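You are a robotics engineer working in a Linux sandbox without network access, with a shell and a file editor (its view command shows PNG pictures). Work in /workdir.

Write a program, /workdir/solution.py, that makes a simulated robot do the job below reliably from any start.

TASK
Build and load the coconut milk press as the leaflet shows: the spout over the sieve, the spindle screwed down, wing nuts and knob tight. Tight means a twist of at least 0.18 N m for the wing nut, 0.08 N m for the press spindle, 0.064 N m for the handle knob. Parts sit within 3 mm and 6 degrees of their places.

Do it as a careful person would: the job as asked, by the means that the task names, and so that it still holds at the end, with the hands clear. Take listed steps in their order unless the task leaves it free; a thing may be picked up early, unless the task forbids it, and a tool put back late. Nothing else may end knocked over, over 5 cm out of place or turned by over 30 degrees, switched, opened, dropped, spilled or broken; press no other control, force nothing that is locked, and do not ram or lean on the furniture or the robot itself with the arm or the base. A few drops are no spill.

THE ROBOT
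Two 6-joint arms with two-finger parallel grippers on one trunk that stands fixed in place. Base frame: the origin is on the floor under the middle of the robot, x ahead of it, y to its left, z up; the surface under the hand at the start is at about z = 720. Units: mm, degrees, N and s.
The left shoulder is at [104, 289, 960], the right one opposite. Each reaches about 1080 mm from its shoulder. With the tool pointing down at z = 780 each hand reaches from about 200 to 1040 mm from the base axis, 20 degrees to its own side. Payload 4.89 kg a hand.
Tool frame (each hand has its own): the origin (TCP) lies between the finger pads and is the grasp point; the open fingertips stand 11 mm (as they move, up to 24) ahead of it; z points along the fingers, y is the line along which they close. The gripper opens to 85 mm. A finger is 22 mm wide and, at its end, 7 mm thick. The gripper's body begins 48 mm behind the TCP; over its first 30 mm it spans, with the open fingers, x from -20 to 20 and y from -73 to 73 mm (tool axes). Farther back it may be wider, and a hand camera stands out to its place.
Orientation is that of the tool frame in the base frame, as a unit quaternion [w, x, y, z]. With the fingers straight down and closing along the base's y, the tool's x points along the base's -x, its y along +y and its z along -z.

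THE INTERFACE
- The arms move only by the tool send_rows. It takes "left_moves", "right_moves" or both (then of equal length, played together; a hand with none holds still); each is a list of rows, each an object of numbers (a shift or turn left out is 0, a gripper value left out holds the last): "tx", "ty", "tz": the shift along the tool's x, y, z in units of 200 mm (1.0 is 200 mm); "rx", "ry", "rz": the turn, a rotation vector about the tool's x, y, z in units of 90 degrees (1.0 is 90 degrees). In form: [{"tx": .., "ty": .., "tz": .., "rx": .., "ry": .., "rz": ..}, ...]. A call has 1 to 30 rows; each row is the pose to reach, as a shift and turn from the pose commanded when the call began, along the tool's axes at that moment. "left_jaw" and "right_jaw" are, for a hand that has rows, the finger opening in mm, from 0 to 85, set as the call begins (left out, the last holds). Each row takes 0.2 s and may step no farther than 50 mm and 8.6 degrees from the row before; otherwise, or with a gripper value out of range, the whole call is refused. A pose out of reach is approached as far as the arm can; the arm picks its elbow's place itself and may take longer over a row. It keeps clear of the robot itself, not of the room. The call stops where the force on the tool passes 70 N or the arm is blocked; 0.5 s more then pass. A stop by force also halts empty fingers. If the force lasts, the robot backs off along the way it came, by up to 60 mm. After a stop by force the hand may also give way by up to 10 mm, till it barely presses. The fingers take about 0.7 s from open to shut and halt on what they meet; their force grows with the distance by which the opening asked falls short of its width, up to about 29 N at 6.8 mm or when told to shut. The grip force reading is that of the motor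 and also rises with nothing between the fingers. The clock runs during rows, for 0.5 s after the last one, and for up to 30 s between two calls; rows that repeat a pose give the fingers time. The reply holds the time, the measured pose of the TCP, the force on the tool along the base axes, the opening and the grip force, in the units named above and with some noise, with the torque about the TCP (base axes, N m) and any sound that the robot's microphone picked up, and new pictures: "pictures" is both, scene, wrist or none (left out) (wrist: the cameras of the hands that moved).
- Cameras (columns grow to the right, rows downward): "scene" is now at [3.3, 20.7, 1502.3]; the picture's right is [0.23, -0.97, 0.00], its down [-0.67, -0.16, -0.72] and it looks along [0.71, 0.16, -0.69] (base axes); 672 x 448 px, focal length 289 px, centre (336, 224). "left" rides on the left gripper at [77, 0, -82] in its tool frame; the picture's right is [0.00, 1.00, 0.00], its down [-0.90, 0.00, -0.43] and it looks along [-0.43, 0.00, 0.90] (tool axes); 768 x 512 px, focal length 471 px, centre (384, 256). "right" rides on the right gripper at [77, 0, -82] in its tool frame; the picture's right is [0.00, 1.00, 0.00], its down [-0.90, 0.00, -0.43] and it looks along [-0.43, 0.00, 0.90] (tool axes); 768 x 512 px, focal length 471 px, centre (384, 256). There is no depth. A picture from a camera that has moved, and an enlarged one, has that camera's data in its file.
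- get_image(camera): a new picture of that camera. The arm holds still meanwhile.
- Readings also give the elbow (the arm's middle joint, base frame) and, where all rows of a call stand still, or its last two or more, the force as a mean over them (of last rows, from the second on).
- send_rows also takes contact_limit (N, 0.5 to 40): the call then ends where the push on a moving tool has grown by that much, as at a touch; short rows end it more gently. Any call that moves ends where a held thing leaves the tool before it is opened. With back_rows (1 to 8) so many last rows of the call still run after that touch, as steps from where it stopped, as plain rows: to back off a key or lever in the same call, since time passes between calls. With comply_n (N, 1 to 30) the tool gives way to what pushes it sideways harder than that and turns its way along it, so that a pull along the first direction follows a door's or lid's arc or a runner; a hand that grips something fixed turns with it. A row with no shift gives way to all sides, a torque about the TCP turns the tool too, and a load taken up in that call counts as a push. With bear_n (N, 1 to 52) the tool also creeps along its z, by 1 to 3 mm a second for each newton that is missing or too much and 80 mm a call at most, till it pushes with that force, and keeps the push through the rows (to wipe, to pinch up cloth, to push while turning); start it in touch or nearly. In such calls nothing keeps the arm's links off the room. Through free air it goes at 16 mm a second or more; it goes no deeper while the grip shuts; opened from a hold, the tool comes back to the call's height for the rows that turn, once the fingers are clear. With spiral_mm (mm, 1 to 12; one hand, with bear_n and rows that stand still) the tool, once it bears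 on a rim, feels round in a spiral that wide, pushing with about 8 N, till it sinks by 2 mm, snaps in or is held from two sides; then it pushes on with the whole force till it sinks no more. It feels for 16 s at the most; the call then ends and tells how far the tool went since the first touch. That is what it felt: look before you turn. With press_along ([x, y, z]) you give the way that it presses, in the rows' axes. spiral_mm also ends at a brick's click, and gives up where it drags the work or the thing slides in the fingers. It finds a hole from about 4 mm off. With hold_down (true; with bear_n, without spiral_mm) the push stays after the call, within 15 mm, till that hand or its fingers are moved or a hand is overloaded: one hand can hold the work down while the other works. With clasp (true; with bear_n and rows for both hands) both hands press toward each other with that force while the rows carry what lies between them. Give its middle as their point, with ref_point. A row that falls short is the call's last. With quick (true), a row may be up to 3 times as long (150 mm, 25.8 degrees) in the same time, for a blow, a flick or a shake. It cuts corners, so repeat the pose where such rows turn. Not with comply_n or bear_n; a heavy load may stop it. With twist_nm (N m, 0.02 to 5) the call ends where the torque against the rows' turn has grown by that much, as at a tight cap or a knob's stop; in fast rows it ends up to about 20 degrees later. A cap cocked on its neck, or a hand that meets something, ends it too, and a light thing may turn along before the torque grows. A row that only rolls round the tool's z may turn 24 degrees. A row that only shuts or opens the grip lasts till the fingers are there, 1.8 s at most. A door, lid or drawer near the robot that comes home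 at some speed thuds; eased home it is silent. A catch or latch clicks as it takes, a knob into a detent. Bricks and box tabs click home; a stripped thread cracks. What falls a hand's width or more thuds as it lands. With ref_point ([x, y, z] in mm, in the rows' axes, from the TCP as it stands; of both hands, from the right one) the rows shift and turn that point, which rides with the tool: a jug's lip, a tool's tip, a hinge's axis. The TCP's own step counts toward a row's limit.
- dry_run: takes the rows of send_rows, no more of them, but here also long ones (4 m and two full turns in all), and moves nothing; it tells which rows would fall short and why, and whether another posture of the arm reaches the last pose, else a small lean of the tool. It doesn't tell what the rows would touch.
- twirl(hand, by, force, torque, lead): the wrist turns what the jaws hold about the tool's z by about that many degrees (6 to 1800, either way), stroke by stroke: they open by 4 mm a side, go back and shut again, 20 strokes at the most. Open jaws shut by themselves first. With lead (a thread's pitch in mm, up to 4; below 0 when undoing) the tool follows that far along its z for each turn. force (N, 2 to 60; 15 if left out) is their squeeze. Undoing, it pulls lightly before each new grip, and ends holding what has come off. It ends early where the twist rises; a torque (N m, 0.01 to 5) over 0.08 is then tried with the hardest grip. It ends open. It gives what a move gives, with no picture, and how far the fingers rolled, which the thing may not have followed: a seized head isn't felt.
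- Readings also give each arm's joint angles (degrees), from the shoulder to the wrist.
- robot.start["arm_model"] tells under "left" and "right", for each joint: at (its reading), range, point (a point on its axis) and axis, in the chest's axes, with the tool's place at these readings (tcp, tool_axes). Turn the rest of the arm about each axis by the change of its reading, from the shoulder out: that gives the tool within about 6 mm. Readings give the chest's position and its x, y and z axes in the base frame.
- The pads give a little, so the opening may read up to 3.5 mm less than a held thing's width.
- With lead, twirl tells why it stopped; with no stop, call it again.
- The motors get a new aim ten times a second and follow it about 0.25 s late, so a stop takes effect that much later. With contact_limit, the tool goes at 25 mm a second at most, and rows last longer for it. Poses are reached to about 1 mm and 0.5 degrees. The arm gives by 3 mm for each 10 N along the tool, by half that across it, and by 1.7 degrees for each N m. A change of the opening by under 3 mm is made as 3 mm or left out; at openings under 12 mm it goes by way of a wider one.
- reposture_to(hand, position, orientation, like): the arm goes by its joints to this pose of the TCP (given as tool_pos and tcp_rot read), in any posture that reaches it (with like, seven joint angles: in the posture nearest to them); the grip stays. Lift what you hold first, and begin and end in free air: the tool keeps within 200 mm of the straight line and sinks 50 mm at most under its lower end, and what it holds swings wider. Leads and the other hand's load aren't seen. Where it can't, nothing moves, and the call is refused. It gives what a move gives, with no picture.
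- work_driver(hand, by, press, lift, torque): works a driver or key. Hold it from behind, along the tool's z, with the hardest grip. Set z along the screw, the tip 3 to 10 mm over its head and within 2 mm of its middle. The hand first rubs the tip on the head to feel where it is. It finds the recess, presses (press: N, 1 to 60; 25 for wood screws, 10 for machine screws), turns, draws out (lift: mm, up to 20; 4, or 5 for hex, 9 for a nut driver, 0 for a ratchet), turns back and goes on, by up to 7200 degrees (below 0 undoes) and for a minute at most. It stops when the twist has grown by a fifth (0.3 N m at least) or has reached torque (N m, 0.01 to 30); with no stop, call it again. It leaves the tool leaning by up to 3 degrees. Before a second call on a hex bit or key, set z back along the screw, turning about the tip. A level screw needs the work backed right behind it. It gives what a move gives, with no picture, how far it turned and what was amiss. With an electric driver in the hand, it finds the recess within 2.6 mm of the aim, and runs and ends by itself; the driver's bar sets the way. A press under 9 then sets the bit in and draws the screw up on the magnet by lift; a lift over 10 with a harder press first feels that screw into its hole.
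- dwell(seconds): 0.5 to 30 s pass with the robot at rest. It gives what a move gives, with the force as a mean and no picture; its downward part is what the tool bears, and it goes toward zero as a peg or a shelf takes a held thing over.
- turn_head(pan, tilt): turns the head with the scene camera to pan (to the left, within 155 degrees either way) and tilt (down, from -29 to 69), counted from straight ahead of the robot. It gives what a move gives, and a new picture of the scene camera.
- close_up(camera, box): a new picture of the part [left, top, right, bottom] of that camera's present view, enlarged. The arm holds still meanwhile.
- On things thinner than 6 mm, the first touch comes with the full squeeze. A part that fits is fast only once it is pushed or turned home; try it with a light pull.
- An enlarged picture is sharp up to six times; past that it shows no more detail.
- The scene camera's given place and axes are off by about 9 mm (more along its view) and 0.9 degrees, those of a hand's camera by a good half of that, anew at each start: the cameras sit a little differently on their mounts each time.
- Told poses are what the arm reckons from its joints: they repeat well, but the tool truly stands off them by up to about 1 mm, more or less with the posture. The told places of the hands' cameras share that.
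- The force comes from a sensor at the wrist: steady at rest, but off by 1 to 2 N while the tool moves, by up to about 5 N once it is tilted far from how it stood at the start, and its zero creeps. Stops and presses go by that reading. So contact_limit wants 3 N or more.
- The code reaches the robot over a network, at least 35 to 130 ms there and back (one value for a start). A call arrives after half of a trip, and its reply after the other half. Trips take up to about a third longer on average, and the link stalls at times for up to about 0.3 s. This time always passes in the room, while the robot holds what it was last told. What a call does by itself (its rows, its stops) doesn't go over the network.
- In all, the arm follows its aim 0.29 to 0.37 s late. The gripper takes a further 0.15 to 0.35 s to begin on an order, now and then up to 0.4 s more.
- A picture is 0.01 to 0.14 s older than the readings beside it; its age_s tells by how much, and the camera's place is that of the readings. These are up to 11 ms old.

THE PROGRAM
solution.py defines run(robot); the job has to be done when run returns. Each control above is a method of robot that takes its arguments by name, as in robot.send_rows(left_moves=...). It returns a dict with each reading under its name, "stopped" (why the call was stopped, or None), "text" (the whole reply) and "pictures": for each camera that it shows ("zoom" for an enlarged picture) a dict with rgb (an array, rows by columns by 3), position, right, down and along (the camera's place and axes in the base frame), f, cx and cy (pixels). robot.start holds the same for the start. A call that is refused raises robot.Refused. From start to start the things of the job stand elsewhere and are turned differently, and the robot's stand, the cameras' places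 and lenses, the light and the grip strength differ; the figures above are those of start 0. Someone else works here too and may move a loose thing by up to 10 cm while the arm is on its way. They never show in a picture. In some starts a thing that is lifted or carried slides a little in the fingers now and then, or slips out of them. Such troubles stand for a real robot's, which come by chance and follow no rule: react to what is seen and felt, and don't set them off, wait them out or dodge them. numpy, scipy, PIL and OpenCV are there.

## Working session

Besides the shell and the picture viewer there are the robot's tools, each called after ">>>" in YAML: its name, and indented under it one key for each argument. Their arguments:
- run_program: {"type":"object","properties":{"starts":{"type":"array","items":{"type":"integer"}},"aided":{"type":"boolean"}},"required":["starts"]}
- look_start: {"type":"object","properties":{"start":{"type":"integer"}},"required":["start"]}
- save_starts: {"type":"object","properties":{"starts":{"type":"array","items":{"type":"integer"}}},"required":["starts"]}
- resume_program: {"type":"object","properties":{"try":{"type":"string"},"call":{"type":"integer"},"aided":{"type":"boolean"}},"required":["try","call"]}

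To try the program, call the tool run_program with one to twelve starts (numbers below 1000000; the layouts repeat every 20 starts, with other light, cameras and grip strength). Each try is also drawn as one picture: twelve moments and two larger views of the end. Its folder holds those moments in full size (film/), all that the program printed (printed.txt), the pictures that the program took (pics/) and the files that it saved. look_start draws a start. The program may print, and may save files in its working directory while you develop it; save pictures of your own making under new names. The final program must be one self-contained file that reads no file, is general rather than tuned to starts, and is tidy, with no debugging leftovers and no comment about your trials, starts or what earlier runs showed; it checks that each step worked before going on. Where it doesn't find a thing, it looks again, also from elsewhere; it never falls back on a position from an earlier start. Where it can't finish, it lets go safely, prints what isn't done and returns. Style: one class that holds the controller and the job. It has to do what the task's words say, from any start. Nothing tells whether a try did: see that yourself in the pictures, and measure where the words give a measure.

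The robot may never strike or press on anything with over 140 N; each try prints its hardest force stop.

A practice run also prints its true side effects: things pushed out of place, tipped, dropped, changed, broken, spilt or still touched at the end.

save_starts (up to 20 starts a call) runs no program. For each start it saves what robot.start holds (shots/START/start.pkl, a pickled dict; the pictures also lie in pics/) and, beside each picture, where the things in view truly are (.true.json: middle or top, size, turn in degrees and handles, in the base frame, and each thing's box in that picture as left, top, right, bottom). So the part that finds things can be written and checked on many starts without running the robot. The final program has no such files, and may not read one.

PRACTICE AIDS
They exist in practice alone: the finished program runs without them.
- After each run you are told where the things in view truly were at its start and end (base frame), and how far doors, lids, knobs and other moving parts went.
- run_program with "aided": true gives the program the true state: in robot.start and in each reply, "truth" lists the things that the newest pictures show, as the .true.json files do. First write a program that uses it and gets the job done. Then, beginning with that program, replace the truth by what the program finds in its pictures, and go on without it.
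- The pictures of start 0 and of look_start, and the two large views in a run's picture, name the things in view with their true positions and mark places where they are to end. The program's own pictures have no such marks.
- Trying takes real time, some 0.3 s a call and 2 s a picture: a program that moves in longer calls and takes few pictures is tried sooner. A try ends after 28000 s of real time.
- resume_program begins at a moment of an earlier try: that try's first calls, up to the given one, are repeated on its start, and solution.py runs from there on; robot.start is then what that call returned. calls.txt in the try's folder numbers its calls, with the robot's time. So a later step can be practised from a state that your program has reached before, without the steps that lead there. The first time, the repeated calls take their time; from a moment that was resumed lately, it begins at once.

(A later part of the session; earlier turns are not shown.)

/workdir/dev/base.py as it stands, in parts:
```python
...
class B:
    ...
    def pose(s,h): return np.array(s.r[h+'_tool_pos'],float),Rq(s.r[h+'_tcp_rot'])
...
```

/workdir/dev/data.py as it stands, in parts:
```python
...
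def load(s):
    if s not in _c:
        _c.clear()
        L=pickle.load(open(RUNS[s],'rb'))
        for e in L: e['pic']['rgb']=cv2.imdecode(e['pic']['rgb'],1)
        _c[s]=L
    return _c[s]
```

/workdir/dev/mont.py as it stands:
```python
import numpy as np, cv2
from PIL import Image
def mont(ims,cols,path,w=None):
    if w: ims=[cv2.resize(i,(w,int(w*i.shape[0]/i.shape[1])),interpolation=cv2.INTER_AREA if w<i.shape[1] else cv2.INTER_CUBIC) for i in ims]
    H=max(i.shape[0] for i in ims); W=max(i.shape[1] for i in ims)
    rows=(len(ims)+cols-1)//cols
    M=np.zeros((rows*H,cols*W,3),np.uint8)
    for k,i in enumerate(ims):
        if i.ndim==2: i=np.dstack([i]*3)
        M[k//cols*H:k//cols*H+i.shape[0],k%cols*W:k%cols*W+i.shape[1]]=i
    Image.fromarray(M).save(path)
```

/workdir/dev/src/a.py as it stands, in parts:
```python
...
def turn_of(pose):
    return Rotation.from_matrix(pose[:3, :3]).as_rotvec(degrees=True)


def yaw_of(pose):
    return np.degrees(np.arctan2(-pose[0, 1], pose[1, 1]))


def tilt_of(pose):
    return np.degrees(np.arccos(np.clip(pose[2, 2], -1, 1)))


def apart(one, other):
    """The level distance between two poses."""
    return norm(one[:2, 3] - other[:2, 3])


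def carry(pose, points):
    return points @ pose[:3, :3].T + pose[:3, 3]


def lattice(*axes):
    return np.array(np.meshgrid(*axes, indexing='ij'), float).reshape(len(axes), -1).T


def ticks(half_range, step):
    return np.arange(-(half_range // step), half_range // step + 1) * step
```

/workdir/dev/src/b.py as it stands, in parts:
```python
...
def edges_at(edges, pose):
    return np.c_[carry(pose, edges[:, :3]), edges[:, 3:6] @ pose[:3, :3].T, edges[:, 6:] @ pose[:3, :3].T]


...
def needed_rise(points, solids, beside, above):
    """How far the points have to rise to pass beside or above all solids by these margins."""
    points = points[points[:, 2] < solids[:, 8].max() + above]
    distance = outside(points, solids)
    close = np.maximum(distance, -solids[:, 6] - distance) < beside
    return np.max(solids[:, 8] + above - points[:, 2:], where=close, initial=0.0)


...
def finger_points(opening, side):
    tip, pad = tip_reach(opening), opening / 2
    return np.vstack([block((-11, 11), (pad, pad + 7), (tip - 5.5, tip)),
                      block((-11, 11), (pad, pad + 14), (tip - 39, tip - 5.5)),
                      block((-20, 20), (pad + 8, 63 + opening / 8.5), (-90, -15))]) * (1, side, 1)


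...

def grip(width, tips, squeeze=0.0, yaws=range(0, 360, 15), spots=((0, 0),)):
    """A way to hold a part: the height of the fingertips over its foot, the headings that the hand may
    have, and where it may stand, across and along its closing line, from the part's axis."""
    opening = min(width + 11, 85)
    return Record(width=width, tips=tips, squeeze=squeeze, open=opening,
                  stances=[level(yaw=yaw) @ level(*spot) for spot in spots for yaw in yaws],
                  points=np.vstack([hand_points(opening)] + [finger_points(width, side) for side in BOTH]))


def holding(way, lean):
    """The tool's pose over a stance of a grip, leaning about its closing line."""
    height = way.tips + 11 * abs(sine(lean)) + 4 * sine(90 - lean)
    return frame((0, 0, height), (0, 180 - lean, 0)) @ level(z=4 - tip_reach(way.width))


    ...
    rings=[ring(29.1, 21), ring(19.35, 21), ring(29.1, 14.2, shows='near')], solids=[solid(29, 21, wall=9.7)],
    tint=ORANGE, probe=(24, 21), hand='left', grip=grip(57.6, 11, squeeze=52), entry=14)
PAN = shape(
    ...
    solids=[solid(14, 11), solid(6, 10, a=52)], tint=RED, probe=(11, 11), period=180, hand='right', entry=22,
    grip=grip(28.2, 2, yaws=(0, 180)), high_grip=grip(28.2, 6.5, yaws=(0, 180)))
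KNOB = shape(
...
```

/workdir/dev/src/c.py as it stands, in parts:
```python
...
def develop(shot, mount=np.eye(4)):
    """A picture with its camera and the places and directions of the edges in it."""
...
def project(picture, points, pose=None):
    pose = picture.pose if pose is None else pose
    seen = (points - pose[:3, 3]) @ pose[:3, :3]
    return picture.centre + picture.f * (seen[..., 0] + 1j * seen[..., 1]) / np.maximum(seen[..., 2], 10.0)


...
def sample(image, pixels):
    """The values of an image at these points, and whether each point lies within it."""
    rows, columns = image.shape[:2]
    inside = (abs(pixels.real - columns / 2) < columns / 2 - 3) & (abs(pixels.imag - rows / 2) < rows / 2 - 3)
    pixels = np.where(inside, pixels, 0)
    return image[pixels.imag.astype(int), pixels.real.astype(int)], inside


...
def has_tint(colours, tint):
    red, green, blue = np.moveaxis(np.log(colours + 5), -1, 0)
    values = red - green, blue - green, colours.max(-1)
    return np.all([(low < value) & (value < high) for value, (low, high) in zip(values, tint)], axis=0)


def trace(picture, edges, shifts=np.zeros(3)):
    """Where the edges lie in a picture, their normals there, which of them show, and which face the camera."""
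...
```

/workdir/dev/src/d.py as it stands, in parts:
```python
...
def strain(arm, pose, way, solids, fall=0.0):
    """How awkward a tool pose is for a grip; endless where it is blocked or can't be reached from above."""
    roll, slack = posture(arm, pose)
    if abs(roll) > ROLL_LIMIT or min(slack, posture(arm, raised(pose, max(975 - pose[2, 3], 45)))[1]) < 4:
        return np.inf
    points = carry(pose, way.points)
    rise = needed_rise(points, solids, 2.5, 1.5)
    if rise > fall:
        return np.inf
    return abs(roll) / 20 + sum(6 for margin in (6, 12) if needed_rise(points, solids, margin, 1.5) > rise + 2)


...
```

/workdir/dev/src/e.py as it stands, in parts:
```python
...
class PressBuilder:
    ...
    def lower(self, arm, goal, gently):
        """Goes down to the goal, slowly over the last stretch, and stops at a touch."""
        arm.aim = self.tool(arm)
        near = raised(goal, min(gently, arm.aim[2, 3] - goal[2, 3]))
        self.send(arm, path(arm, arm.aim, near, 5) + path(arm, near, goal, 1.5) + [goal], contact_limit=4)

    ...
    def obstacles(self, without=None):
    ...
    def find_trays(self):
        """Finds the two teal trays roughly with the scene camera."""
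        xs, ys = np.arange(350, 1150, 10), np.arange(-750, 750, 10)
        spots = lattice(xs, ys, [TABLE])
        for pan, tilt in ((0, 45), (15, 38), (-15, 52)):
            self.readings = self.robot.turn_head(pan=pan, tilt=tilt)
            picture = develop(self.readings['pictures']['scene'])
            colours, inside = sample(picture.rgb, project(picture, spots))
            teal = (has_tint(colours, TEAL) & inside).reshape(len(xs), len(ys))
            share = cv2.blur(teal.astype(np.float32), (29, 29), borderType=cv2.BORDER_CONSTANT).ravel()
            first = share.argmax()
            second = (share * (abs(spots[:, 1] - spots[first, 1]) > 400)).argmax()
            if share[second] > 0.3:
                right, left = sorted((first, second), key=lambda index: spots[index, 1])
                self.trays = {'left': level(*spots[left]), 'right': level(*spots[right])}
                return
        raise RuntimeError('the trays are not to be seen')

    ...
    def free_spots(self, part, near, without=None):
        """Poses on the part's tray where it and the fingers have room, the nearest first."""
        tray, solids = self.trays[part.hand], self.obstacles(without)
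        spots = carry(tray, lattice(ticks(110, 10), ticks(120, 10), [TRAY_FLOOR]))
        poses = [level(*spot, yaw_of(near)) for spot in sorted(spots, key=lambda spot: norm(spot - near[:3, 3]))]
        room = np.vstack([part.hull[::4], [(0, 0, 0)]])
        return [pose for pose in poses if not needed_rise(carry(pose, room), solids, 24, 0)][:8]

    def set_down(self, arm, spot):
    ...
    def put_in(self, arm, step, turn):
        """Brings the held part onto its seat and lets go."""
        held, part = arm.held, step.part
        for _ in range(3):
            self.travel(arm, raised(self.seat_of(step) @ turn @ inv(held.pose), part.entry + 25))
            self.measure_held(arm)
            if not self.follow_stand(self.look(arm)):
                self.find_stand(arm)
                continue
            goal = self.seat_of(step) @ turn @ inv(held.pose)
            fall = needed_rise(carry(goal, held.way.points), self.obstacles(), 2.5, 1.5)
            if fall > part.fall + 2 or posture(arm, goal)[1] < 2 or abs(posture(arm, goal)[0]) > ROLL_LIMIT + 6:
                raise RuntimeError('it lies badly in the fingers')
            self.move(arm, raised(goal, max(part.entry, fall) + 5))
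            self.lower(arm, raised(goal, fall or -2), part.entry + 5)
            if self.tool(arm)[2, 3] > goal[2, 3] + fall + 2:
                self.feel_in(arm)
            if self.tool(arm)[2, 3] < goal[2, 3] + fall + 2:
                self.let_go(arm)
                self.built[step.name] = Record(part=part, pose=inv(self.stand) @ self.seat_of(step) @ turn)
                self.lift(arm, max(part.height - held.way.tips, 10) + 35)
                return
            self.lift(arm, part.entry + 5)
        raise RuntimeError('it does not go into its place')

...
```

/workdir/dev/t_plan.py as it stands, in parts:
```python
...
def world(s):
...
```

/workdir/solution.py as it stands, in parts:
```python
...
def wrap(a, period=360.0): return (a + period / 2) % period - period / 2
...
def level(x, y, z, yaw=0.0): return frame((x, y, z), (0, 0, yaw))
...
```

View /workdir/v/a.png

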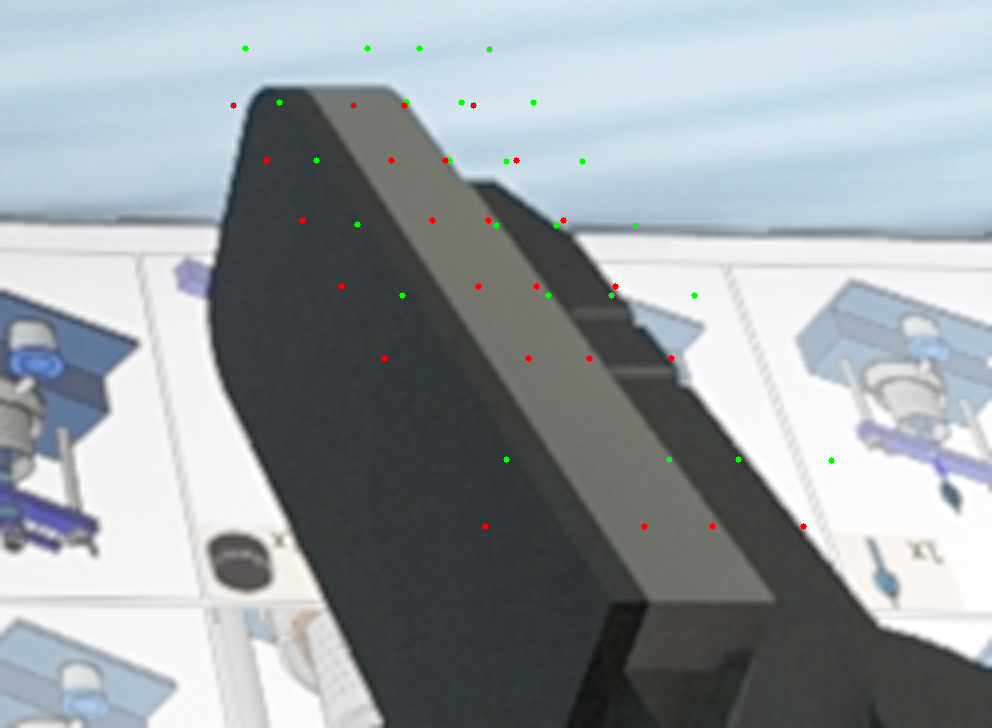

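```bash
cd /workdir/dev; python3 - <<'EOF'
import re
def sub(f,a,b,n=1):
    s=open(f).read(); assert s.count(a)>=1,(f,a); open(f,'w').write(s.replace(a,b))
sub('src/b.py','(tip - 5.5, tip)','(tip - 9, tip)')
sub('src/b.py','(tip - 39, tip - 5.5)','(tip - 39, tip - 9)')
sub('src/b.py','''def grip(width, tips, squeeze=0.0, yaws=range(0, 360, 15), spots=((0, 0),)):
    """A way to hold a part: the height of the fingertips over its foot, the headings that the hand may
    have, and where it may stand, across and along its closing line, from the part's axis."""
    opening = min(width + 11, 85)
    return Record(width=width, tips=tips, squeeze=squeeze, open=opening,
''','''def grip(width, tips, squeeze=0.0, yaws=range(0, 360, 15), spots=((0, 0),), margin=2.5):
    """A way to hold a part: the height of the fingertips over its foot, the headings that the hand may
    have, where it may stand from the part's axis, and the room that the fingers need beside them."""
    opening = min(width + 10, 85)
    return Record(width=width, tips=tips, squeeze=squeeze, open=opening, margin=margin,
''')
sub('src/b.py','grip(57.6, 11, squeeze=52)','grip(57.6, 11, squeeze=52, margin=1)')
sub('src/b.py','high_grip=grip(28.2, 6.5, yaws=(0, 180))','high_grip=grip(11.4, 4.5, yaws=(0, 180), spots=((-30, 0), (30, 0), (-46, 0), (46, 0)))')
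sub('src/d.py','needed_rise(points, solids, 2.5, 1.5)','needed_rise(points, solids, way.margin, 1.5)')
sub('src/e.py','self.obstacles(), 2.5, 1.5)','self.obstacles(), held.way.margin, 1.5)')
sub('src/e.py','''        room = np.vstack([part.hull[::4], [(0, 0, 0)]])
        return [pose for pose in poses if not needed_rise(carry(pose, room), solids, 24, 0)][:8]
''','''        room = np.vstack([part.hull[::2], [(0, 0, 0)], carry(holding(part.grip, 0), part.grip.points)])
        return list(itertools.islice((pose for pose in poses if not needed_rise(carry(pose, room), solids, 8, 0)), 8))
''')
EOF
python3 t_plan.py 0 1 2 3 4 5 6 7 8 9 > /tmp/p1.txt & python3 t_plan.py 10 11 12 13 14 15 16 17 18 19 > /tmp/p2.txt; wait; cat /tmp/p1.txt /tmp/p2.txt
```

```text
0 beak:0 siev:0 pan:0 dish:0 cyli:0 bund:0 plun:6 beam:0o nut:shift31/l nut:0/r spin:6/l hand:-12 knob:-24/l 7s
1 beak:0 siev:0 pan:0 dish:0 cyli:0 bund:0 plun:0 beam:0 nut:0/r nut:-6/r spin:0/r hand:0 knob:0/r 5s
2 beak:0 siev:0 pan:0 dish:0 cyli:0 bund:0 plun:-18 beam:shift40 nut:-36/l nut:shift31/l spin:-18/l hand:18 knob:-24/l 8s
3 beak:0 siev:0 pan:0 dish:0 cyli:0 bund:0 plun:0 beam:0 nut:0/r nut:0/r spin:0/r hand:0 knob:0/r 6s
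4 beak:-6 siev:-6 pan:0 dish:0 cyli:0 bund:0 plun:0 beam:0 nut:0/r nut:36/r spin:0/r hand:shift125 knob:0/r 6s
5 beak:0 siev:0 pan:0 dish:0 cyli:0 bund:0 plun:-12 beam:-6o nut:-24/ls6 nut:0/r spin:-12/l hand:shift21 knob:-18/l 9s
6 beak:0 siev:0 pan:0 dish:0 cyli:0 bund:0 plun:0 beam:0 nut:shift129/r nut:0/r spin:0/r hand:0 knob:0/r 5s
7 beak:0 siev:0 pan:0 dish:0 cyli:0 bund:0 plun:0 beam:0 nut:0/r nut:shift35/r spin:0/r hand:0 knob:-24/r 6s
8 beak:0 siev:0 pan:6 dish:12 cyli:-12 bund:-12 plun:6 beam:0o nut:-18/ls3 nut:0/r spin:6/rs3 hand:6 knob:6/rc18_145 7s
9 beak:0 siev:0 pan:0 dish:12 cyli:-12 bund:-12 plun:-12 beam:-18 nut:-18/l nut:-36/rs3 spin:-12/rc18_125 hand:12 knob:-18/rc18_115 10s
10 beak:0 siev:0 pan:0 dish:0 cyli:0 bund:0 plun:0 beam:0 nut:0/r nut:-18/l spin:6/r hand:-6 knob:6/l 7s
11 beak:0 siev:0 pan:0 dish:0 cyli:0 bund:0 plun:0 beam:0 nut:-42/r nut:0/r spin:0/r hand:0 knob:0/r 5s
12 beak:0 siev:0 pan:12 dish:-18 cyli:-18 bund:-18 plun:-12 beam:-12o nut:shift31/ls9 nut:shift35/rs3 spin:-18/rc26_120 hand:-24 knob:-18/rc26_115 10s
13 beak:0 siev:0 pan:0 dish:0 cyli:0 bund:0 plun:0 beam:0 nut:0/r nut:0/r spin:0/r hand:0 knob:0/r 6s
14 beak:0 siev:0 pan:0 dish:6 cyli:6 bund:6 plun:0 beam:0o nut:0/r nut:-24/r spin:0/r hand:0 knob:0/r 6s
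15 beak:0 siev:0 pan:0 dish:0 cyli:0 bund:0 plun:0 beam:0 nut:6/r nut:-24/r spin:0/r hand:0 knob:0/r 6s
16 beak:0 siev:0 pan:6 dish:-12 cyli:-12 bund:-12 plun:0 beam:0 nut:-24/ls3 nut:0/r spin:6/rs3 hand:6 knob:-18/rs3 7s
17 beak:18 siev:-18 pan:0 dish:0 cyli:0 bund:0 plun:0 beam:0 nut:0/r nut:-12/l spin:0/r hand:0 knob:0/r 9s
18 beak:24 siev:-30 pan:-6 dish:-6 cyli:6 bund:6 plun:-18 beam:-36 nut:-12/rs9 nut:-36/l spin:-18/ls3 hand:shift75 knob:-24/lc18_155 11s
19 beak:0 siev:0 pan:0 dish:0 cyli:0 bund:0 plun:0 beam:0 nut:0/r nut:0/r spin:0/r hand:0 knob:-24/r 6s
```

```bash
cd /workdir/dev; cat > wrap.py <<'EOF'


# ======== development logging ========
import time as _time, os as _os, traceback as _tb, pickle as _pk
_LOG = open('log.txt', 'w')
_S = Record(n=0, t=0.0, truth={}, depth=0, B=None)
_NM = {'catch beaker': BEAKER, 'milk sieve': SIEVE, 'drip pan': PAN, 'strainer dish': DISH, 'press cylinder': CYLINDER, 'coconut bundle': BUNDLE, 'wooden plunger': PLUNGER, 'cross beam': BEAM, 'turning handle': HANDLE, 'wing nut': NUT, 'press spindle': SPINDLE, 'handle knob': KNOB, 'press stand': STAND}
def _name(part):
    return next((n for n, p in _NM.items() if p.rings is part.rings), '?')
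def _log(*a):
    _LOG.write('%4d %6.1f ' % (_S.n, _S.t) + ' ' * _S.depth + ' '.join(str(x) for x in a) + '\n'); _LOG.flush()
def _p(P):
    return 'None' if P is None else '(%.1f %.1f %.1f y%.1f t%.1f)' % (*P[:3, 3], yaw_of(P), tilt_of(P))
def _v(v, n=1):
    return '[' + ' '.join('%.*f' % (n, x) for x in v) + ']'
class _Spy:
    def __init__(self, robot):
        self.r, self.start = robot, robot.start
    def __getattr__(self, name):
        def call(**k):
            try:
                r = getattr(self.r, name)(**k)
            except self.r.Refused as e:
                _log('REFUSED', name, e); raise
            _S.n += 1; _S.t = r.get('t', _S.t)
            if r.get('truth'):
                _S.truth = r['truth']
            if name == 'send_rows':
                h = 'left' if 'left_moves' in k else 'right'
                o = {a: b for a, b in k.items() if 'moves' not in a}
                snd = [l for l in r['text'].split('\n') if 'sound' in l.lower() or 'hear' in l.lower()]
                _log('>', h[0], len(k[h + '_moves']), o or '', _v(r[h + '_tool_pos']), 'j7=%.0f' % r[h + '_joint angles'][-1], 'w=%.1f' % r[h + '_gripper_width'], 'F' + _v(r[h + '_contact_force']), 'T' + _v(r[h + '_wrist_torque'], 2), ('STOP ' + str(r['stopped'])) if r['stopped'] else '', *snd)
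            else:
                _log('>', name, k.get('camera', ''))
            return r
        return call if name != 'Refused' else self.r.Refused
def _overlay(picture, edges, pose, tag):
    im = np.ascontiguousarray(picture.rgb[..., ::-1].astype(np.uint8))
    px, _, sh, _ = trace(picture, edges_at(edges, pose))
    for q in px[sh]:
        cv2.circle(im, (int((q.real - .5) * 16), int((q.imag - .5) * 16)), 20, (0, 255, 0), -1, cv2.LINE_AA, 4)
    _os.makedirs('ov', exist_ok=True)
    cv2.imwrite('ov/%04d_%s.jpg' % (_S.n, tag), im, [cv2.IMWRITE_JPEG_QUALITY, 80])
def _true(part, pose):
    c = [t for t in _S.truth if t['name'] == _name(part)]
    if not c or pose is None:
        return ''
    t = min(c, key=lambda t: norm(np.array(t['centre'][:2]) - pose[:2, 3]))
    P = level(*t['centre'][:2], t['foot_top_z'][0], t['yaw']) @ level(0, {'drip pan': 17, 'press stand': 40}.get(t['name'], 0))
    return 'TRUE ' + _p(P) + ' tilt %s' % t.get('tilt')
_fit0, _measure0 = fit, measure
def fit(*a):
    r = _fit0(*a); _S.last = r; _S.edges = a[1]
    return r
def measure(picture, part, expected, *a, **k):
    r = _measure0(picture, part, expected, *a, **k)
    _log('measure', _name(part), 'exp', _p(expected), 'got', _p(r), 'sup %.2f' % _S.last[1], _true(part, expected))
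    _overlay(picture, part.edges, _S.last[0] if r is None else r, _name(part).split()[-1])
    return r
def _wrap(name):
    f0 = getattr(PressBuilder, name)
    def f(self, *a, **k):
        _S.B = self
        c0 = _time.process_time()
        _log(name.upper(), *[x.name for x in a if hasattr(x, 'name')], *[_name(x.part) for x in a if hasattr(x, 'part') and not hasattr(x, 'name')])
        _S.depth += 1
        try:
            r = f0(self, *a, **k)
        except RuntimeError as e:
            _log('!!', name, e); raise
        finally:
            _S.depth -= 1
        if name in ('follow_stand', 'calibrate_camera'):
            _log('stand', r, _p(self.stand), 'sup %.2f' % _S.last[1], _true(STAND, self.stand))
        if name == 'follow_stand':
            _overlay(a[0], _S.edges, self.stand, 'stand')
        if name == 'calibrate_camera':
            _log('mount', _v(a[0].mount[:3, 3], 2), _v(turn_of(a[0].mount), 2))
        if name == 'survey':
            _log('loose', *['%s %s' % (_name(t.part).split()[-1], _p(t.pose)) for t in self.loose if t.part.hand == a[0].name], 'tray', _p(self.trays[a[0].name]))
        if name == 'measure_held' and a[0].held:
            _log('held', _v(a[0].held.pose[:3, 3]), _v(turn_of(a[0].held.pose)))
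        return r
    setattr(PressBuilder, name, f)
for _n in _WRAPPED if '_WRAPPED' in globals() else ('find_trays find_stand follow_stand calibrate_camera survey inspect measure_held pick_up set_down fetch put_in feel_in screw_down check do clear_hands park set_upright nudge take_off reseat drag_stand').split():
    if hasattr(PressBuilder, _n):
        _wrap(_n)
_run0 = run
def run(robot):
    try:
        _run0(_Spy(robot))
    except Exception:
        _log(_tb.format_exc()); raise
    finally:
        _log('END cpu %.0f' % _time.process_time())
EOF
cat > ../build.sh <<'EOF'
cd /workdir; cat dev/src/[a-e].py > solution.py; if [ "$1" != final ]; then cat dev/wrap.py >> solution.py; fi; python3 -m py_compile solution.py && wc -l solution.py
EOF
bash ../build.sh
```

```text
1259 solution.py
```

>>> run_program:
  starts: [23]
  aided: true

```text
start 23: the program ran to its end; ended at 11 s after 7 calls; force stops 0; side effects: none; picture: runs/024_start23/film.png
truly, at the start (base frame, mm): press stand middle [730.0, 40.0, 817.0], turned 177.0 degrees; catch beaker middle [685.0, 305.0, 742.0], turned -100.0 degrees; milk sieve middle [774.0, 289.0, 734.0], turned -100.0 degrees; drip pan middle [887.0, 425.0, 737.0], turned -51.0 degrees; strainer dish middle [865.0, 288.0, 733.0], turned -100.0 degrees; press cylinder middle [721.0, 466.0, 757.0], turned -100.0 degrees; coconut bundle middle [743.0, 376.0, 742.0], turned -100.0 degrees; wooden plunger middle [658.0, -171.0, 744.0], turned -90.0 degrees; cross beam middle [853.0, -246.0, 732.0], turned -90.0 degrees; turning handle middle [788.0, -291.0, 729.0], turned -90.0 degrees; wing nut middle [670.0, -298.0, 734.0], turned -58.0 degrees; wing nut middle [635.0, -359.0, 734.0], turned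 101.0 degrees; press spindle middle [743.0, -161.0, 765.0], turned -90.0 degrees; handle knob middle [710.0, -402.0, 729.0], turned -161.0 degrees; teal press tray middle [794.0, 372.0, 726.0], turned -100.0 degrees; teal spindle tray middle [748.0, -246.0, 733.0], turned -90.0 degrees
truly, at the end (base frame, mm): press stand middle [730.0, 40.0, 817.0], turned 177.0 degrees; catch beaker middle [685.0, 305.0, 742.0], turned -100.0 degrees; milk sieve middle [774.0, 289.0, 734.0], turned -100.0 degrees; drip pan middle [887.0, 425.0, 737.0], turned -51.0 degrees; strainer dish middle [865.0, 288.0, 733.0], turned -100.0 degrees; press cylinder middle [721.0, 466.0, 757.0], turned -100.0 degrees; coconut bundle middle [743.0, 376.0, 742.0], turned -100.0 degrees; wooden plunger middle [658.0, -171.0, 744.0], turned -90.0 degrees; cross beam middle [853.0, -246.0, 732.0], turned -90.0 degrees; turning handle middle [788.0, -291.0, 729.0], turned -90.0 degrees; wing nut middle [670.0, -298.0, 734.0], turned -58.0 degrees; wing nut middle [635.0, -359.0, 734.0], turned 101.0 degrees; press spindle middle [743.0, -161.0, 765.0], turned -90.0 degrees; handle knob middle [710.0, -402.0, 729.0], turned -161.0 degrees
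Gave up: the trays are not to be seen
Not done: catch beaker, milk sieve, drip pan, strainer dish, press cylinder, coconut bundle, plunger, cross beam, first wing nut, second wing nut, press spindle, turning handle, handle knob
```

```bash
cd /workdir; ls runs/024_start23 runs/024_start23/pics; cat runs/024_start23/log.txt; cd dev; python3 pm.py 024_start23 3 640 $(ls ../runs/024_start23/pics | grep png | cut -c1-3 | sort -u | tail -3); cat pm.py t_tray.py | head -60
```

```text
runs/024_start23:
calls.txt
film
film.png
log.txt
pics
printed.txt
solution.py

runs/024_start23/pics:
000_left.json
000_left.png
000_right.json
000_right.png
000_scene.json
000_scene.png
003_scene.json
003_scene.png
004_scene.json
004_scene.png
005_scene.json
005_scene.png
   0    0.0 PARK left
   1    2.1  > l 7 {'left_jaw': 85.0} [559.3 560.3 1080.1] j7=-31 w=85.1 F[0.4 -1.0 0.2] T[0.13 0.05 0.00] 
   1    2.1 PARK right
   2    4.8  > r 10 {'right_jaw': 85.0} [559.9 -560.9 1080.0] j7=-30 w=85.1 F[0.4 -0.1 0.0] T[0.01 0.05 -0.01] 
   2    4.8 FIND_TRAYS
   3    5.9  > turn_head 
   4    7.2  > turn_head 
   5    8.8  > turn_head 
   5    8.8  !! find_trays the trays are not to be seen
   5    8.8 CLEAR_HANDS
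   5    8.8 PARK left
   6    9.9  > l 2 {'left_jaw': 85.0} [560.0 559.8 1080.0] j7=-31 w=85.1 F[-0.4 -0.3 0.2] T[0.06 -0.05 0.02] 
   6    9.9 PARK right
   7   11.0  > r 2 {'right_jaw': 85.0} [560.1 -560.4 1080.1] j7=-31 w=85.1 F[0.2 -0.2 0.1] T[0.04 0.04 0.00] 
   7   11.0 END cpu 1
import sys,glob,numpy as np,cv2
from PIL import Image
from mont import mont
run=sorted(glob.glob(f'/workdir/runs/{sys.argv[1]}*'))[-1]
cols=int(sys.argv[2]); w=int(sys.argv[3]); ims=[]
fs=sorted(glob.glob(run+'/pics/*.png'))
sel=[]
for a in sys.argv[4:]:
    if ':' in a:
        lo,hi=map(int,a.split(':')); sel+=[f for f in fs if lo<=int(f.split('/')[-1].split('_')[0])<=hi]
    else: sel+=[f for f in fs if int(f.split('/')[-1].split('_')[0])==int(a)]
for f in sel:
    im=np.array(Image.open(f).convert('RGB'))
    if im.shape[0]==512: im=im[::-1,::-1].copy()
    cv2.putText(im,f.split('/')[-1][:-4],(5,28),0,1,(255,255,0),2); ims.append(im)
mont(ims,cols,'/workdir/v/a.png',w=w)
from t_cons import *
ims=[];prof={}
for s in (20,21,22,24,25,27,28,32,35,37):
    for e in load(s):
        if not e['tag'].startswith('tray'): continue
        h=e['hand']; p=develop(e['pic'],mnt(s,h))
        ts=[t for f in load(s) for t in f['truth'] if t['name']==('teal press tray' if h=='left' else 'teal spindle tray')]
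        if not ts: continue
        t=ts[0]; P=level(*t['centre'][:2],720,t['yaw'])
        E=lambda a,b,z:np.vstack([line((-a+25,k*b,z),(a-25,k*b,z)) for k in PM]+[line((k*a,-b+25,z),(k*a,b-25,z)) for k in PM])
        a,b=t['size'][0]/2,t['size'][1]/2
        g,sc=scan(p,E(a,b,11),grid(P[:3,3],4,1),t['yaw']+np.array([-.5,0,.5]),1)
        Q,sup=fit([p],E(a,b,11),g,(3,3,0,0,0,1))
        row=[]
        for da,z in((0,11),(0,12),(-1,12),(-.5,10.5),(0,9),(-4,12)):
            Q,sup=fit([p],E(a+da,b+da,z),g,(3,3,0,0,0,1)); m=match(p,E(a+da,b+da,z),Q,2)
            prof.setdefault((da,z),[]).append((sup[0],np.linalg.norm((Q-P)[:2,3]),np.median(abs(misfit(m,Q)))))
print(t['size'])
for k,v in prof.items(): print(k,len(v),np.median(v,0).round(2),np.min(v,0).round(2),np.max(v,0).round(2))
```

View /workdir/v/a.png

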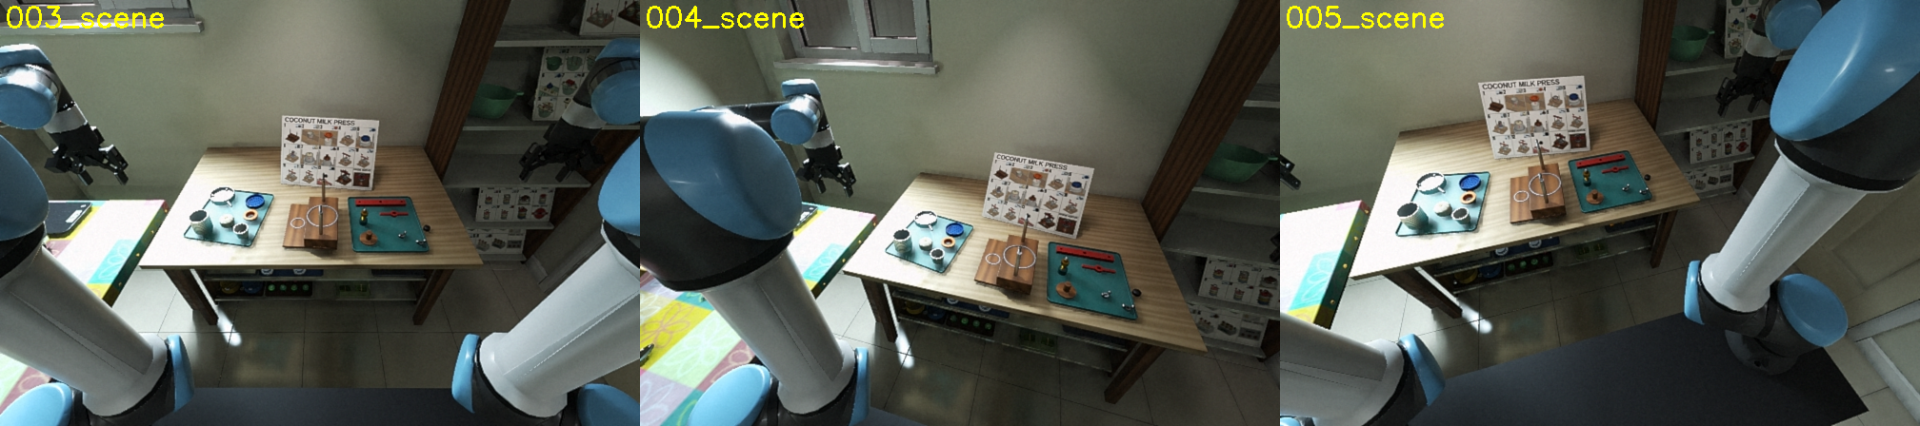

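```bash
cd /workdir/dev; cat > t_teal.py <<'EOF'
import glob,json
from t_plan import *
def loadpic(f):
    j=json.load(open(f[:-4]+'.json')); j=dict(j); j['rgb']=cv2.imread(f)[...,::-1].copy(); return j
if __name__=='__main__':
  fs=sorted(glob.glob('/workdir/runs/024*/pics/00[3]_scene.png')+glob.glob('/workdir/runs/02[23]*/pics/*_scene.png')+glob.glob('/workdir/shots/*/pics/*_scene.png'))
  print(len(fs)); print(json.load(open(fs[0][:-4]+'.json')))
  for f in fs:
    s=int(f.split('start')[1].split('/')[0]) if 'runs' in f else int(f.split('shots/')[1].split('/')[0])
    if 'runs' in f and '000_' in f: continue
    try: B=world(s%20)
    except Exception as e: print(e); continue
    p=develop(loadpic(f)); row=[]
    for k,t in B.trays.items():
        c,i=sample(p.rgb,project(p,carry(t,lattice(ticks(130,10),ticks(140,10),[4]))))
        l=np.log(c+5); rg=l[:,0]-l[:,1]; bg=l[:,2]-l[:,1]
        m=rg<np.percentile(rg,35)
        row.append('%s rg %s bg %.2f v %.0f share %.2f %.2f'%(k,np.percentile(rg,[10,30,50]).round(2),np.median(bg[m]),np.median(c[m].max(1)),has_tint(c,TEAL).mean(),has_tint(c,((-2,-.13),(-.15,.3),(20,256))).mean()))
    print(f[9:30],*row)
EOF
python3 t_teal.py
```

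```text
43
{'position': [5.3, 14.7, 1503.7], 'right': [0.159, -0.9873, 0.0], 'down': [-0.6699, -0.1079, -0.7346], 'along': [0.7253, 0.1168, -0.6785], 'f': 295.5, 'cx': 336.0, 'cy': 224.0, 'age_s': 0.05}
runs/022_start20/pics right rg [-0.73 -0.64 -0.57] bg 0.01 v 112 share 0.74 0.77 left rg [-0.71 -0.52 -0.37] bg -0.04 v 128 share 0.54 0.60
runs/023_start21/pics right rg [-0.9  -0.81 -0.6 ] bg 0.06 v 124 share 0.61 0.63 left rg [-0.57 -0.36 -0.21] bg 0.03 v 167 share 0.38 0.58
runs/023_start22/pics right rg [-0.84 -0.75 -0.69] bg 0.09 v 109 share 0.79 0.80 left rg [-0.91 -0.8  -0.62] bg 0.10 v 105 share 0.64 0.77
runs/023_start24/pics left rg [-0.83 -0.72 -0.5 ] bg 0.07 v 100 share 0.56 0.68 right rg [-0.83 -0.77 -0.72] bg 0.07 v 110 share 0.74 0.79
runs/023_start25/pics right rg [-0.74 -0.68 -0.63] bg -0.04 v 73 share 0.69 0.67 left rg [-0.75 -0.62 -0.33] bg -0.05 v 62 share 0.49 0.52
runs/023_start27/pics left rg [-0.43 -0.26 -0.17] bg -0.06 v 123 share 0.25 0.47 right rg [-0.67 -0.6  -0.51] bg -0.10 v 80 share 0.65 0.65
runs/023_start28/pics right rg [-0.78 -0.73 -0.62] bg -0.05 v 90 share 0.65 0.66 left rg [-0.49 -0.33 -0.2 ] bg -0.02 v 139 share 0.35 0.50
runs/023_start32/pics left rg [-0.65 -0.51 -0.35] bg 0.00 v 140 share 0.50 0.60 right rg [-0.81 -0.74 -0.61] bg -0.03 v 100 share 0.63 0.66
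runs/023_start35/pics right rg [-0.81 -0.74 -0.67] bg 0.12 v 88 share 0.73 0.78 left rg [-0.64 -0.4  -0.28] bg 0.06 v 125 share 0.51 0.67
runs/023_start37/pics left rg [-0.76 -0.66 -0.51] bg -0.05 v 118 share 0.57 0.61 right rg [-0.8  -0.71 -0.65] bg -0.06 v 119 share 0.73 0.74
runs/023_start38/pics left rg [-0.69 -0.47 -0.28] bg -0.08 v 99 share 0.46 0.51 right rg [-0.82 -0.75 -0.66] bg -0.04 v 88 share 0.70 0.72
runs/024_start23/pics right rg [-0.78 -0.7  -0.53] bg -0.00 v 82 share 0.63 0.65 left rg [-0.43 -0.23 -0.15] bg 0.02 v 162 share 0.18 0.48
shots/0/pics/000_scen right rg [-0.68 -0.58 -0.5 ] bg -0.00 v 175 share 0.70 0.72 left rg [-0.69 -0.56 -0.42] bg -0.01 v 186 share 0.56 0.64
shots/1/pics/000_scen right rg [-0.7  -0.61 -0.53] bg -0.07 v 113 share 0.68 0.68 left rg [-0.67 -0.56 -0.38] bg -0.02 v 118 share 0.56 0.61
shots/10/pics/000_sce right rg [-0.78 -0.72 -0.66] bg -0.04 v 99 share 0.72 0.74
shots/11/pics/000_sce left rg [-0.88 -0.77 -0.53] bg -0.03 v 129 share 0.56 0.58 right rg [-0.81 -0.71 -0.57] bg -0.04 v 147 share 0.65 0.65
shots/12/pics/000_sce left rg [-0.73 -0.6  -0.35] bg -0.09 v 122 share 0.49 0.53 right rg [-0.74 -0.65 -0.55] bg -0.09 v 138 share 0.69 0.65
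shots/13/pics/000_sce right rg [-0.73 -0.64 -0.57] bg -0.03 v 126 share 0.72 0.74 left rg [-0.72 -0.6  -0.41] bg -0.02 v 112 share 0.51 0.57
shots/14/pics/000_sce right rg [-0.83 -0.76 -0.66] bg -0.02 v 101 share 0.69 0.72 left rg [-0.69 -0.51 -0.39] bg 0.02 v 136 share 0.52 0.64
shots/15/pics/000_sce right rg [-0.85 -0.77 -0.67] bg 0.08 v 111 share 0.68 0.72 left rg [-0.79 -0.65 -0.49] bg 0.09 v 124 share 0.55 0.69
shots/16/pics/000_sce left rg [-0.8  -0.66 -0.5 ] bg 0.05 v 90 share 0.59 0.69 right rg [-0.83 -0.77 -0.66] bg 0.06 v 97 share 0.68 0.72
shots/17/pics/000_sce left rg [-0.78 -0.67 -0.39] bg 0.01 v 85 share 0.50 0.60 right rg [-0.79 -0.7  -0.43] bg 0.01 v 99 share 0.57 0.59
shots/18/pics/000_sce left rg [-0.47 -0.27 -0.16] bg -0.10 v 136 share 0.28 0.42 right rg [-0.76 -0.66 -0.58] bg -0.08 v 113 share 0.64 0.65
shots/19/pics/000_sce left rg [-0.68 -0.58 -0.45] bg 0.10 v 129 share 0.58 0.71 right rg [-0.88 -0.8  -0.74] bg 0.03 v 81 share 0.72 0.75
shots/2/pics/000_scen right rg [-0.71 -0.63 -0.58] bg 0.03 v 77 share 0.68 0.71 left rg [-0.66 -0.43 -0.28] bg -0.02 v 99 share 0.45 0.52
shots/3/pics/000_scen right rg [-0.72 -0.62 -0.53] bg -0.11 v 84 share 0.67 0.66 left rg [-0.38 -0.21 -0.16] bg -0.05 v 144 share 0.16 0.48
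shots/4/pics/000_scen left rg [-0.7  -0.59 -0.33] bg 0.02 v 112 share 0.48 0.58 right rg [-0.78 -0.71 -0.64] bg 0.03 v 132 share 0.72 0.76
shots/5/pics/000_scen right rg [-0.76 -0.68 -0.62] bg -0.05 v 94 share 0.72 0.72 left rg [-0.57 -0.43 -0.32] bg -0.02 v 117 share 0.54 0.57
shots/6/pics/000_scen left rg [-0.58 -0.43 -0.31] bg -0.08 v 104 share 0.52 0.53 right rg [-0.8  -0.74 -0.67] bg -0.08 v 83 share 0.71 0.67
shots/7/pics/000_scen left rg [-0.69 -0.53 -0.43] bg 0.01 v 126 share 0.62 0.69 right rg [-0.82 -0.75 -0.68] bg -0.02 v 104 share 0.75 0.76
shots/8/pics/000_scen right rg [-0.86 -0.78 -0.58] bg 0.05 v 121 share 0.61 0.64 left rg [-0.88 -0.69 -0.34] bg 0.06 v 103 share 0.45 0.57
shots/9/pics/000_scen left rg [-0.73 -0.58 -0.45] bg 0.00 v 126 share 0.56 0.64 right rg [-0.77 -0.69 -0.61] bg -0.03 v 123 share 0.73 0.73
```

```bash
cd /workdir/dev; sed -i 's/^TEAL = .*/TEAL = ((-2.0, -0.13), (-0.22, 0.25), (20, 256))/' src/b.py; sed -i 's/if share\[second\] > 0.3:/if share[second] > 0.2:/' src/e.py; python3 - <<'EOF'
from t_teal import *
fs=sorted(glob.glob('/workdir/runs/024*/pics/00[345]_scene.png')+glob.glob('/workdir/runs/02[23]*/pics/*_scene.png')+glob.glob('/workdir/shots/*/pics/*_scene.png'))
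o=[]
for f in fs:
    s=int(f.split('start')[1].split('/')[0]) if 'runs' in f else int(f.split('shots/')[1].split('/')[0])
    if 'runs' in f and '000_' in f: continue
    B=world(s%20); T=dict(B.trays); B.robot.turn_head=lambda **k:{'pictures':{'scene':loadpic(f)}}
    try:
        B.find_trays(); o.append('%d:%s'%(s,[round(apart(T[k],B.trays[k])) for k in T]))
    except RuntimeError: o.append('%d:FAIL'%s)
print(*o)
EOF
bash ../build.sh
```

```text
20:[8, 3] 21:[27, 37] 22:[4, 21] 24:[23, 18] 25:[40, 26] 27:[19, 27] 28:[19, 36] 32:[13, 28] 35:[16, 24] 37:[19, 17] 38:[14, 16] 23:[23, 27] 23:[16, 27] 23:[23, 27] 0:[17, 16] 1:[35, 29] 10:[6] 11:[32, 42] 12:[19, 7] 13:[6, 16] 14:[13, 27] 15:[17, 21] 16:[16, 22] 17:[19, 25] 18:[14, 18] 19:[25, 16] 2:[19, 32] 3:[9, 14] 4:[15, 33] 5:[13, 36] 6:[35, 48] 7:[9, 9] 8:[40, 33] 9:[13, 11]
1259 solution.py
```

>>> run_program:
  starts: [23]
  aided: true

```text
start 23: the program ran to its end; ended at 314 s after 175 calls; force stops 0; side effects: none; picture: runs/025_start23/film.png
truly, at the start (base frame, mm): press stand middle [730.0, 40.0, 817.0], turned 177.0 degrees; catch beaker middle [685.0, 305.0, 742.0], turned -100.0 degrees; milk sieve middle [774.0, 289.0, 734.0], turned -100.0 degrees; drip pan middle [887.0, 425.0, 737.0], turned -51.0 degrees; strainer dish middle [865.0, 288.0, 733.0], turned -100.0 degrees; press cylinder middle [721.0, 466.0, 757.0], turned -100.0 degrees; coconut bundle middle [743.0, 376.0, 742.0], turned -100.0 degrees; wooden plunger middle [658.0, -171.0, 744.0], turned -90.0 degrees; cross beam middle [853.0, -246.0, 732.0], turned -90.0 degrees; turning handle middle [788.0, -291.0, 729.0], turned -90.0 degrees; wing nut middle [670.0, -298.0, 734.0], turned -58.0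 degrees; wing nut middle [635.0, -359.0, 734.0], turned 101.0 degrees; press spindle middle [743.0, -161.0, 765.0], turned -90.0 degrees; handle knob middle [710.0, -402.0, 729.0], turned -161.0 degrees; teal press tray middle [794.0, 372.0, 726.0], turned -100.0 degrees; teal spindle tray middle [748.0, -246.0, 733.0], turned -90.0 degrees
truly, at the end (base frame, mm): press stand middle [730.0, 40.0, 817.0], turned 177.0 degrees; catch beaker middle [734.0, 95.0, 752.0], turned -177.0 degrees; milk sieve middle [734.0, 94.0, 766.0], turned -163.0 degrees; drip pan middle [729.0, 18.0, 791.0], turned 177.0 degrees; strainer dish middle [728.0, 0.0, 791.0], turned -132.0 degrees; press cylinder middle [729.0, 0.0, 820.0], turned -134.0 degrees; coconut bundle middle [730.0, -1.0, 805.0], turned -135.0 degrees; wooden plunger middle [658.0, -171.0, 744.0], turned -90.0 degrees; cross beam middle [853.0, -246.0, 732.0], turned -90.0 degrees; turning handle middle [788.0, -291.0, 729.0], turned -90.0 degrees; wing nut middle [670.0, -298.0, 734.0], turned -58.0 degrees; wing nut middle [635.0, -359.0, 734.0], turned 101.0 degrees; press spindle middle [743.0, -161.0, 765.0], turned -90.0 degrees; handle knob middle [710.0, -402.0, 729.0], turned -161.0 degrees
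coconut bundle: it is not to be seen on the stand
coconut bundle: it is not to be seen
coconut bundle: it is not to be seen
coconut bundle: it is no longer where it was seen
coconut bundle: no hand can get at it
Gave up: no hand can get at it
Not done: coconut bundle, plunger, cross beam, first wing nut, second wing nut, press spindle, turning handle, handle knob
```

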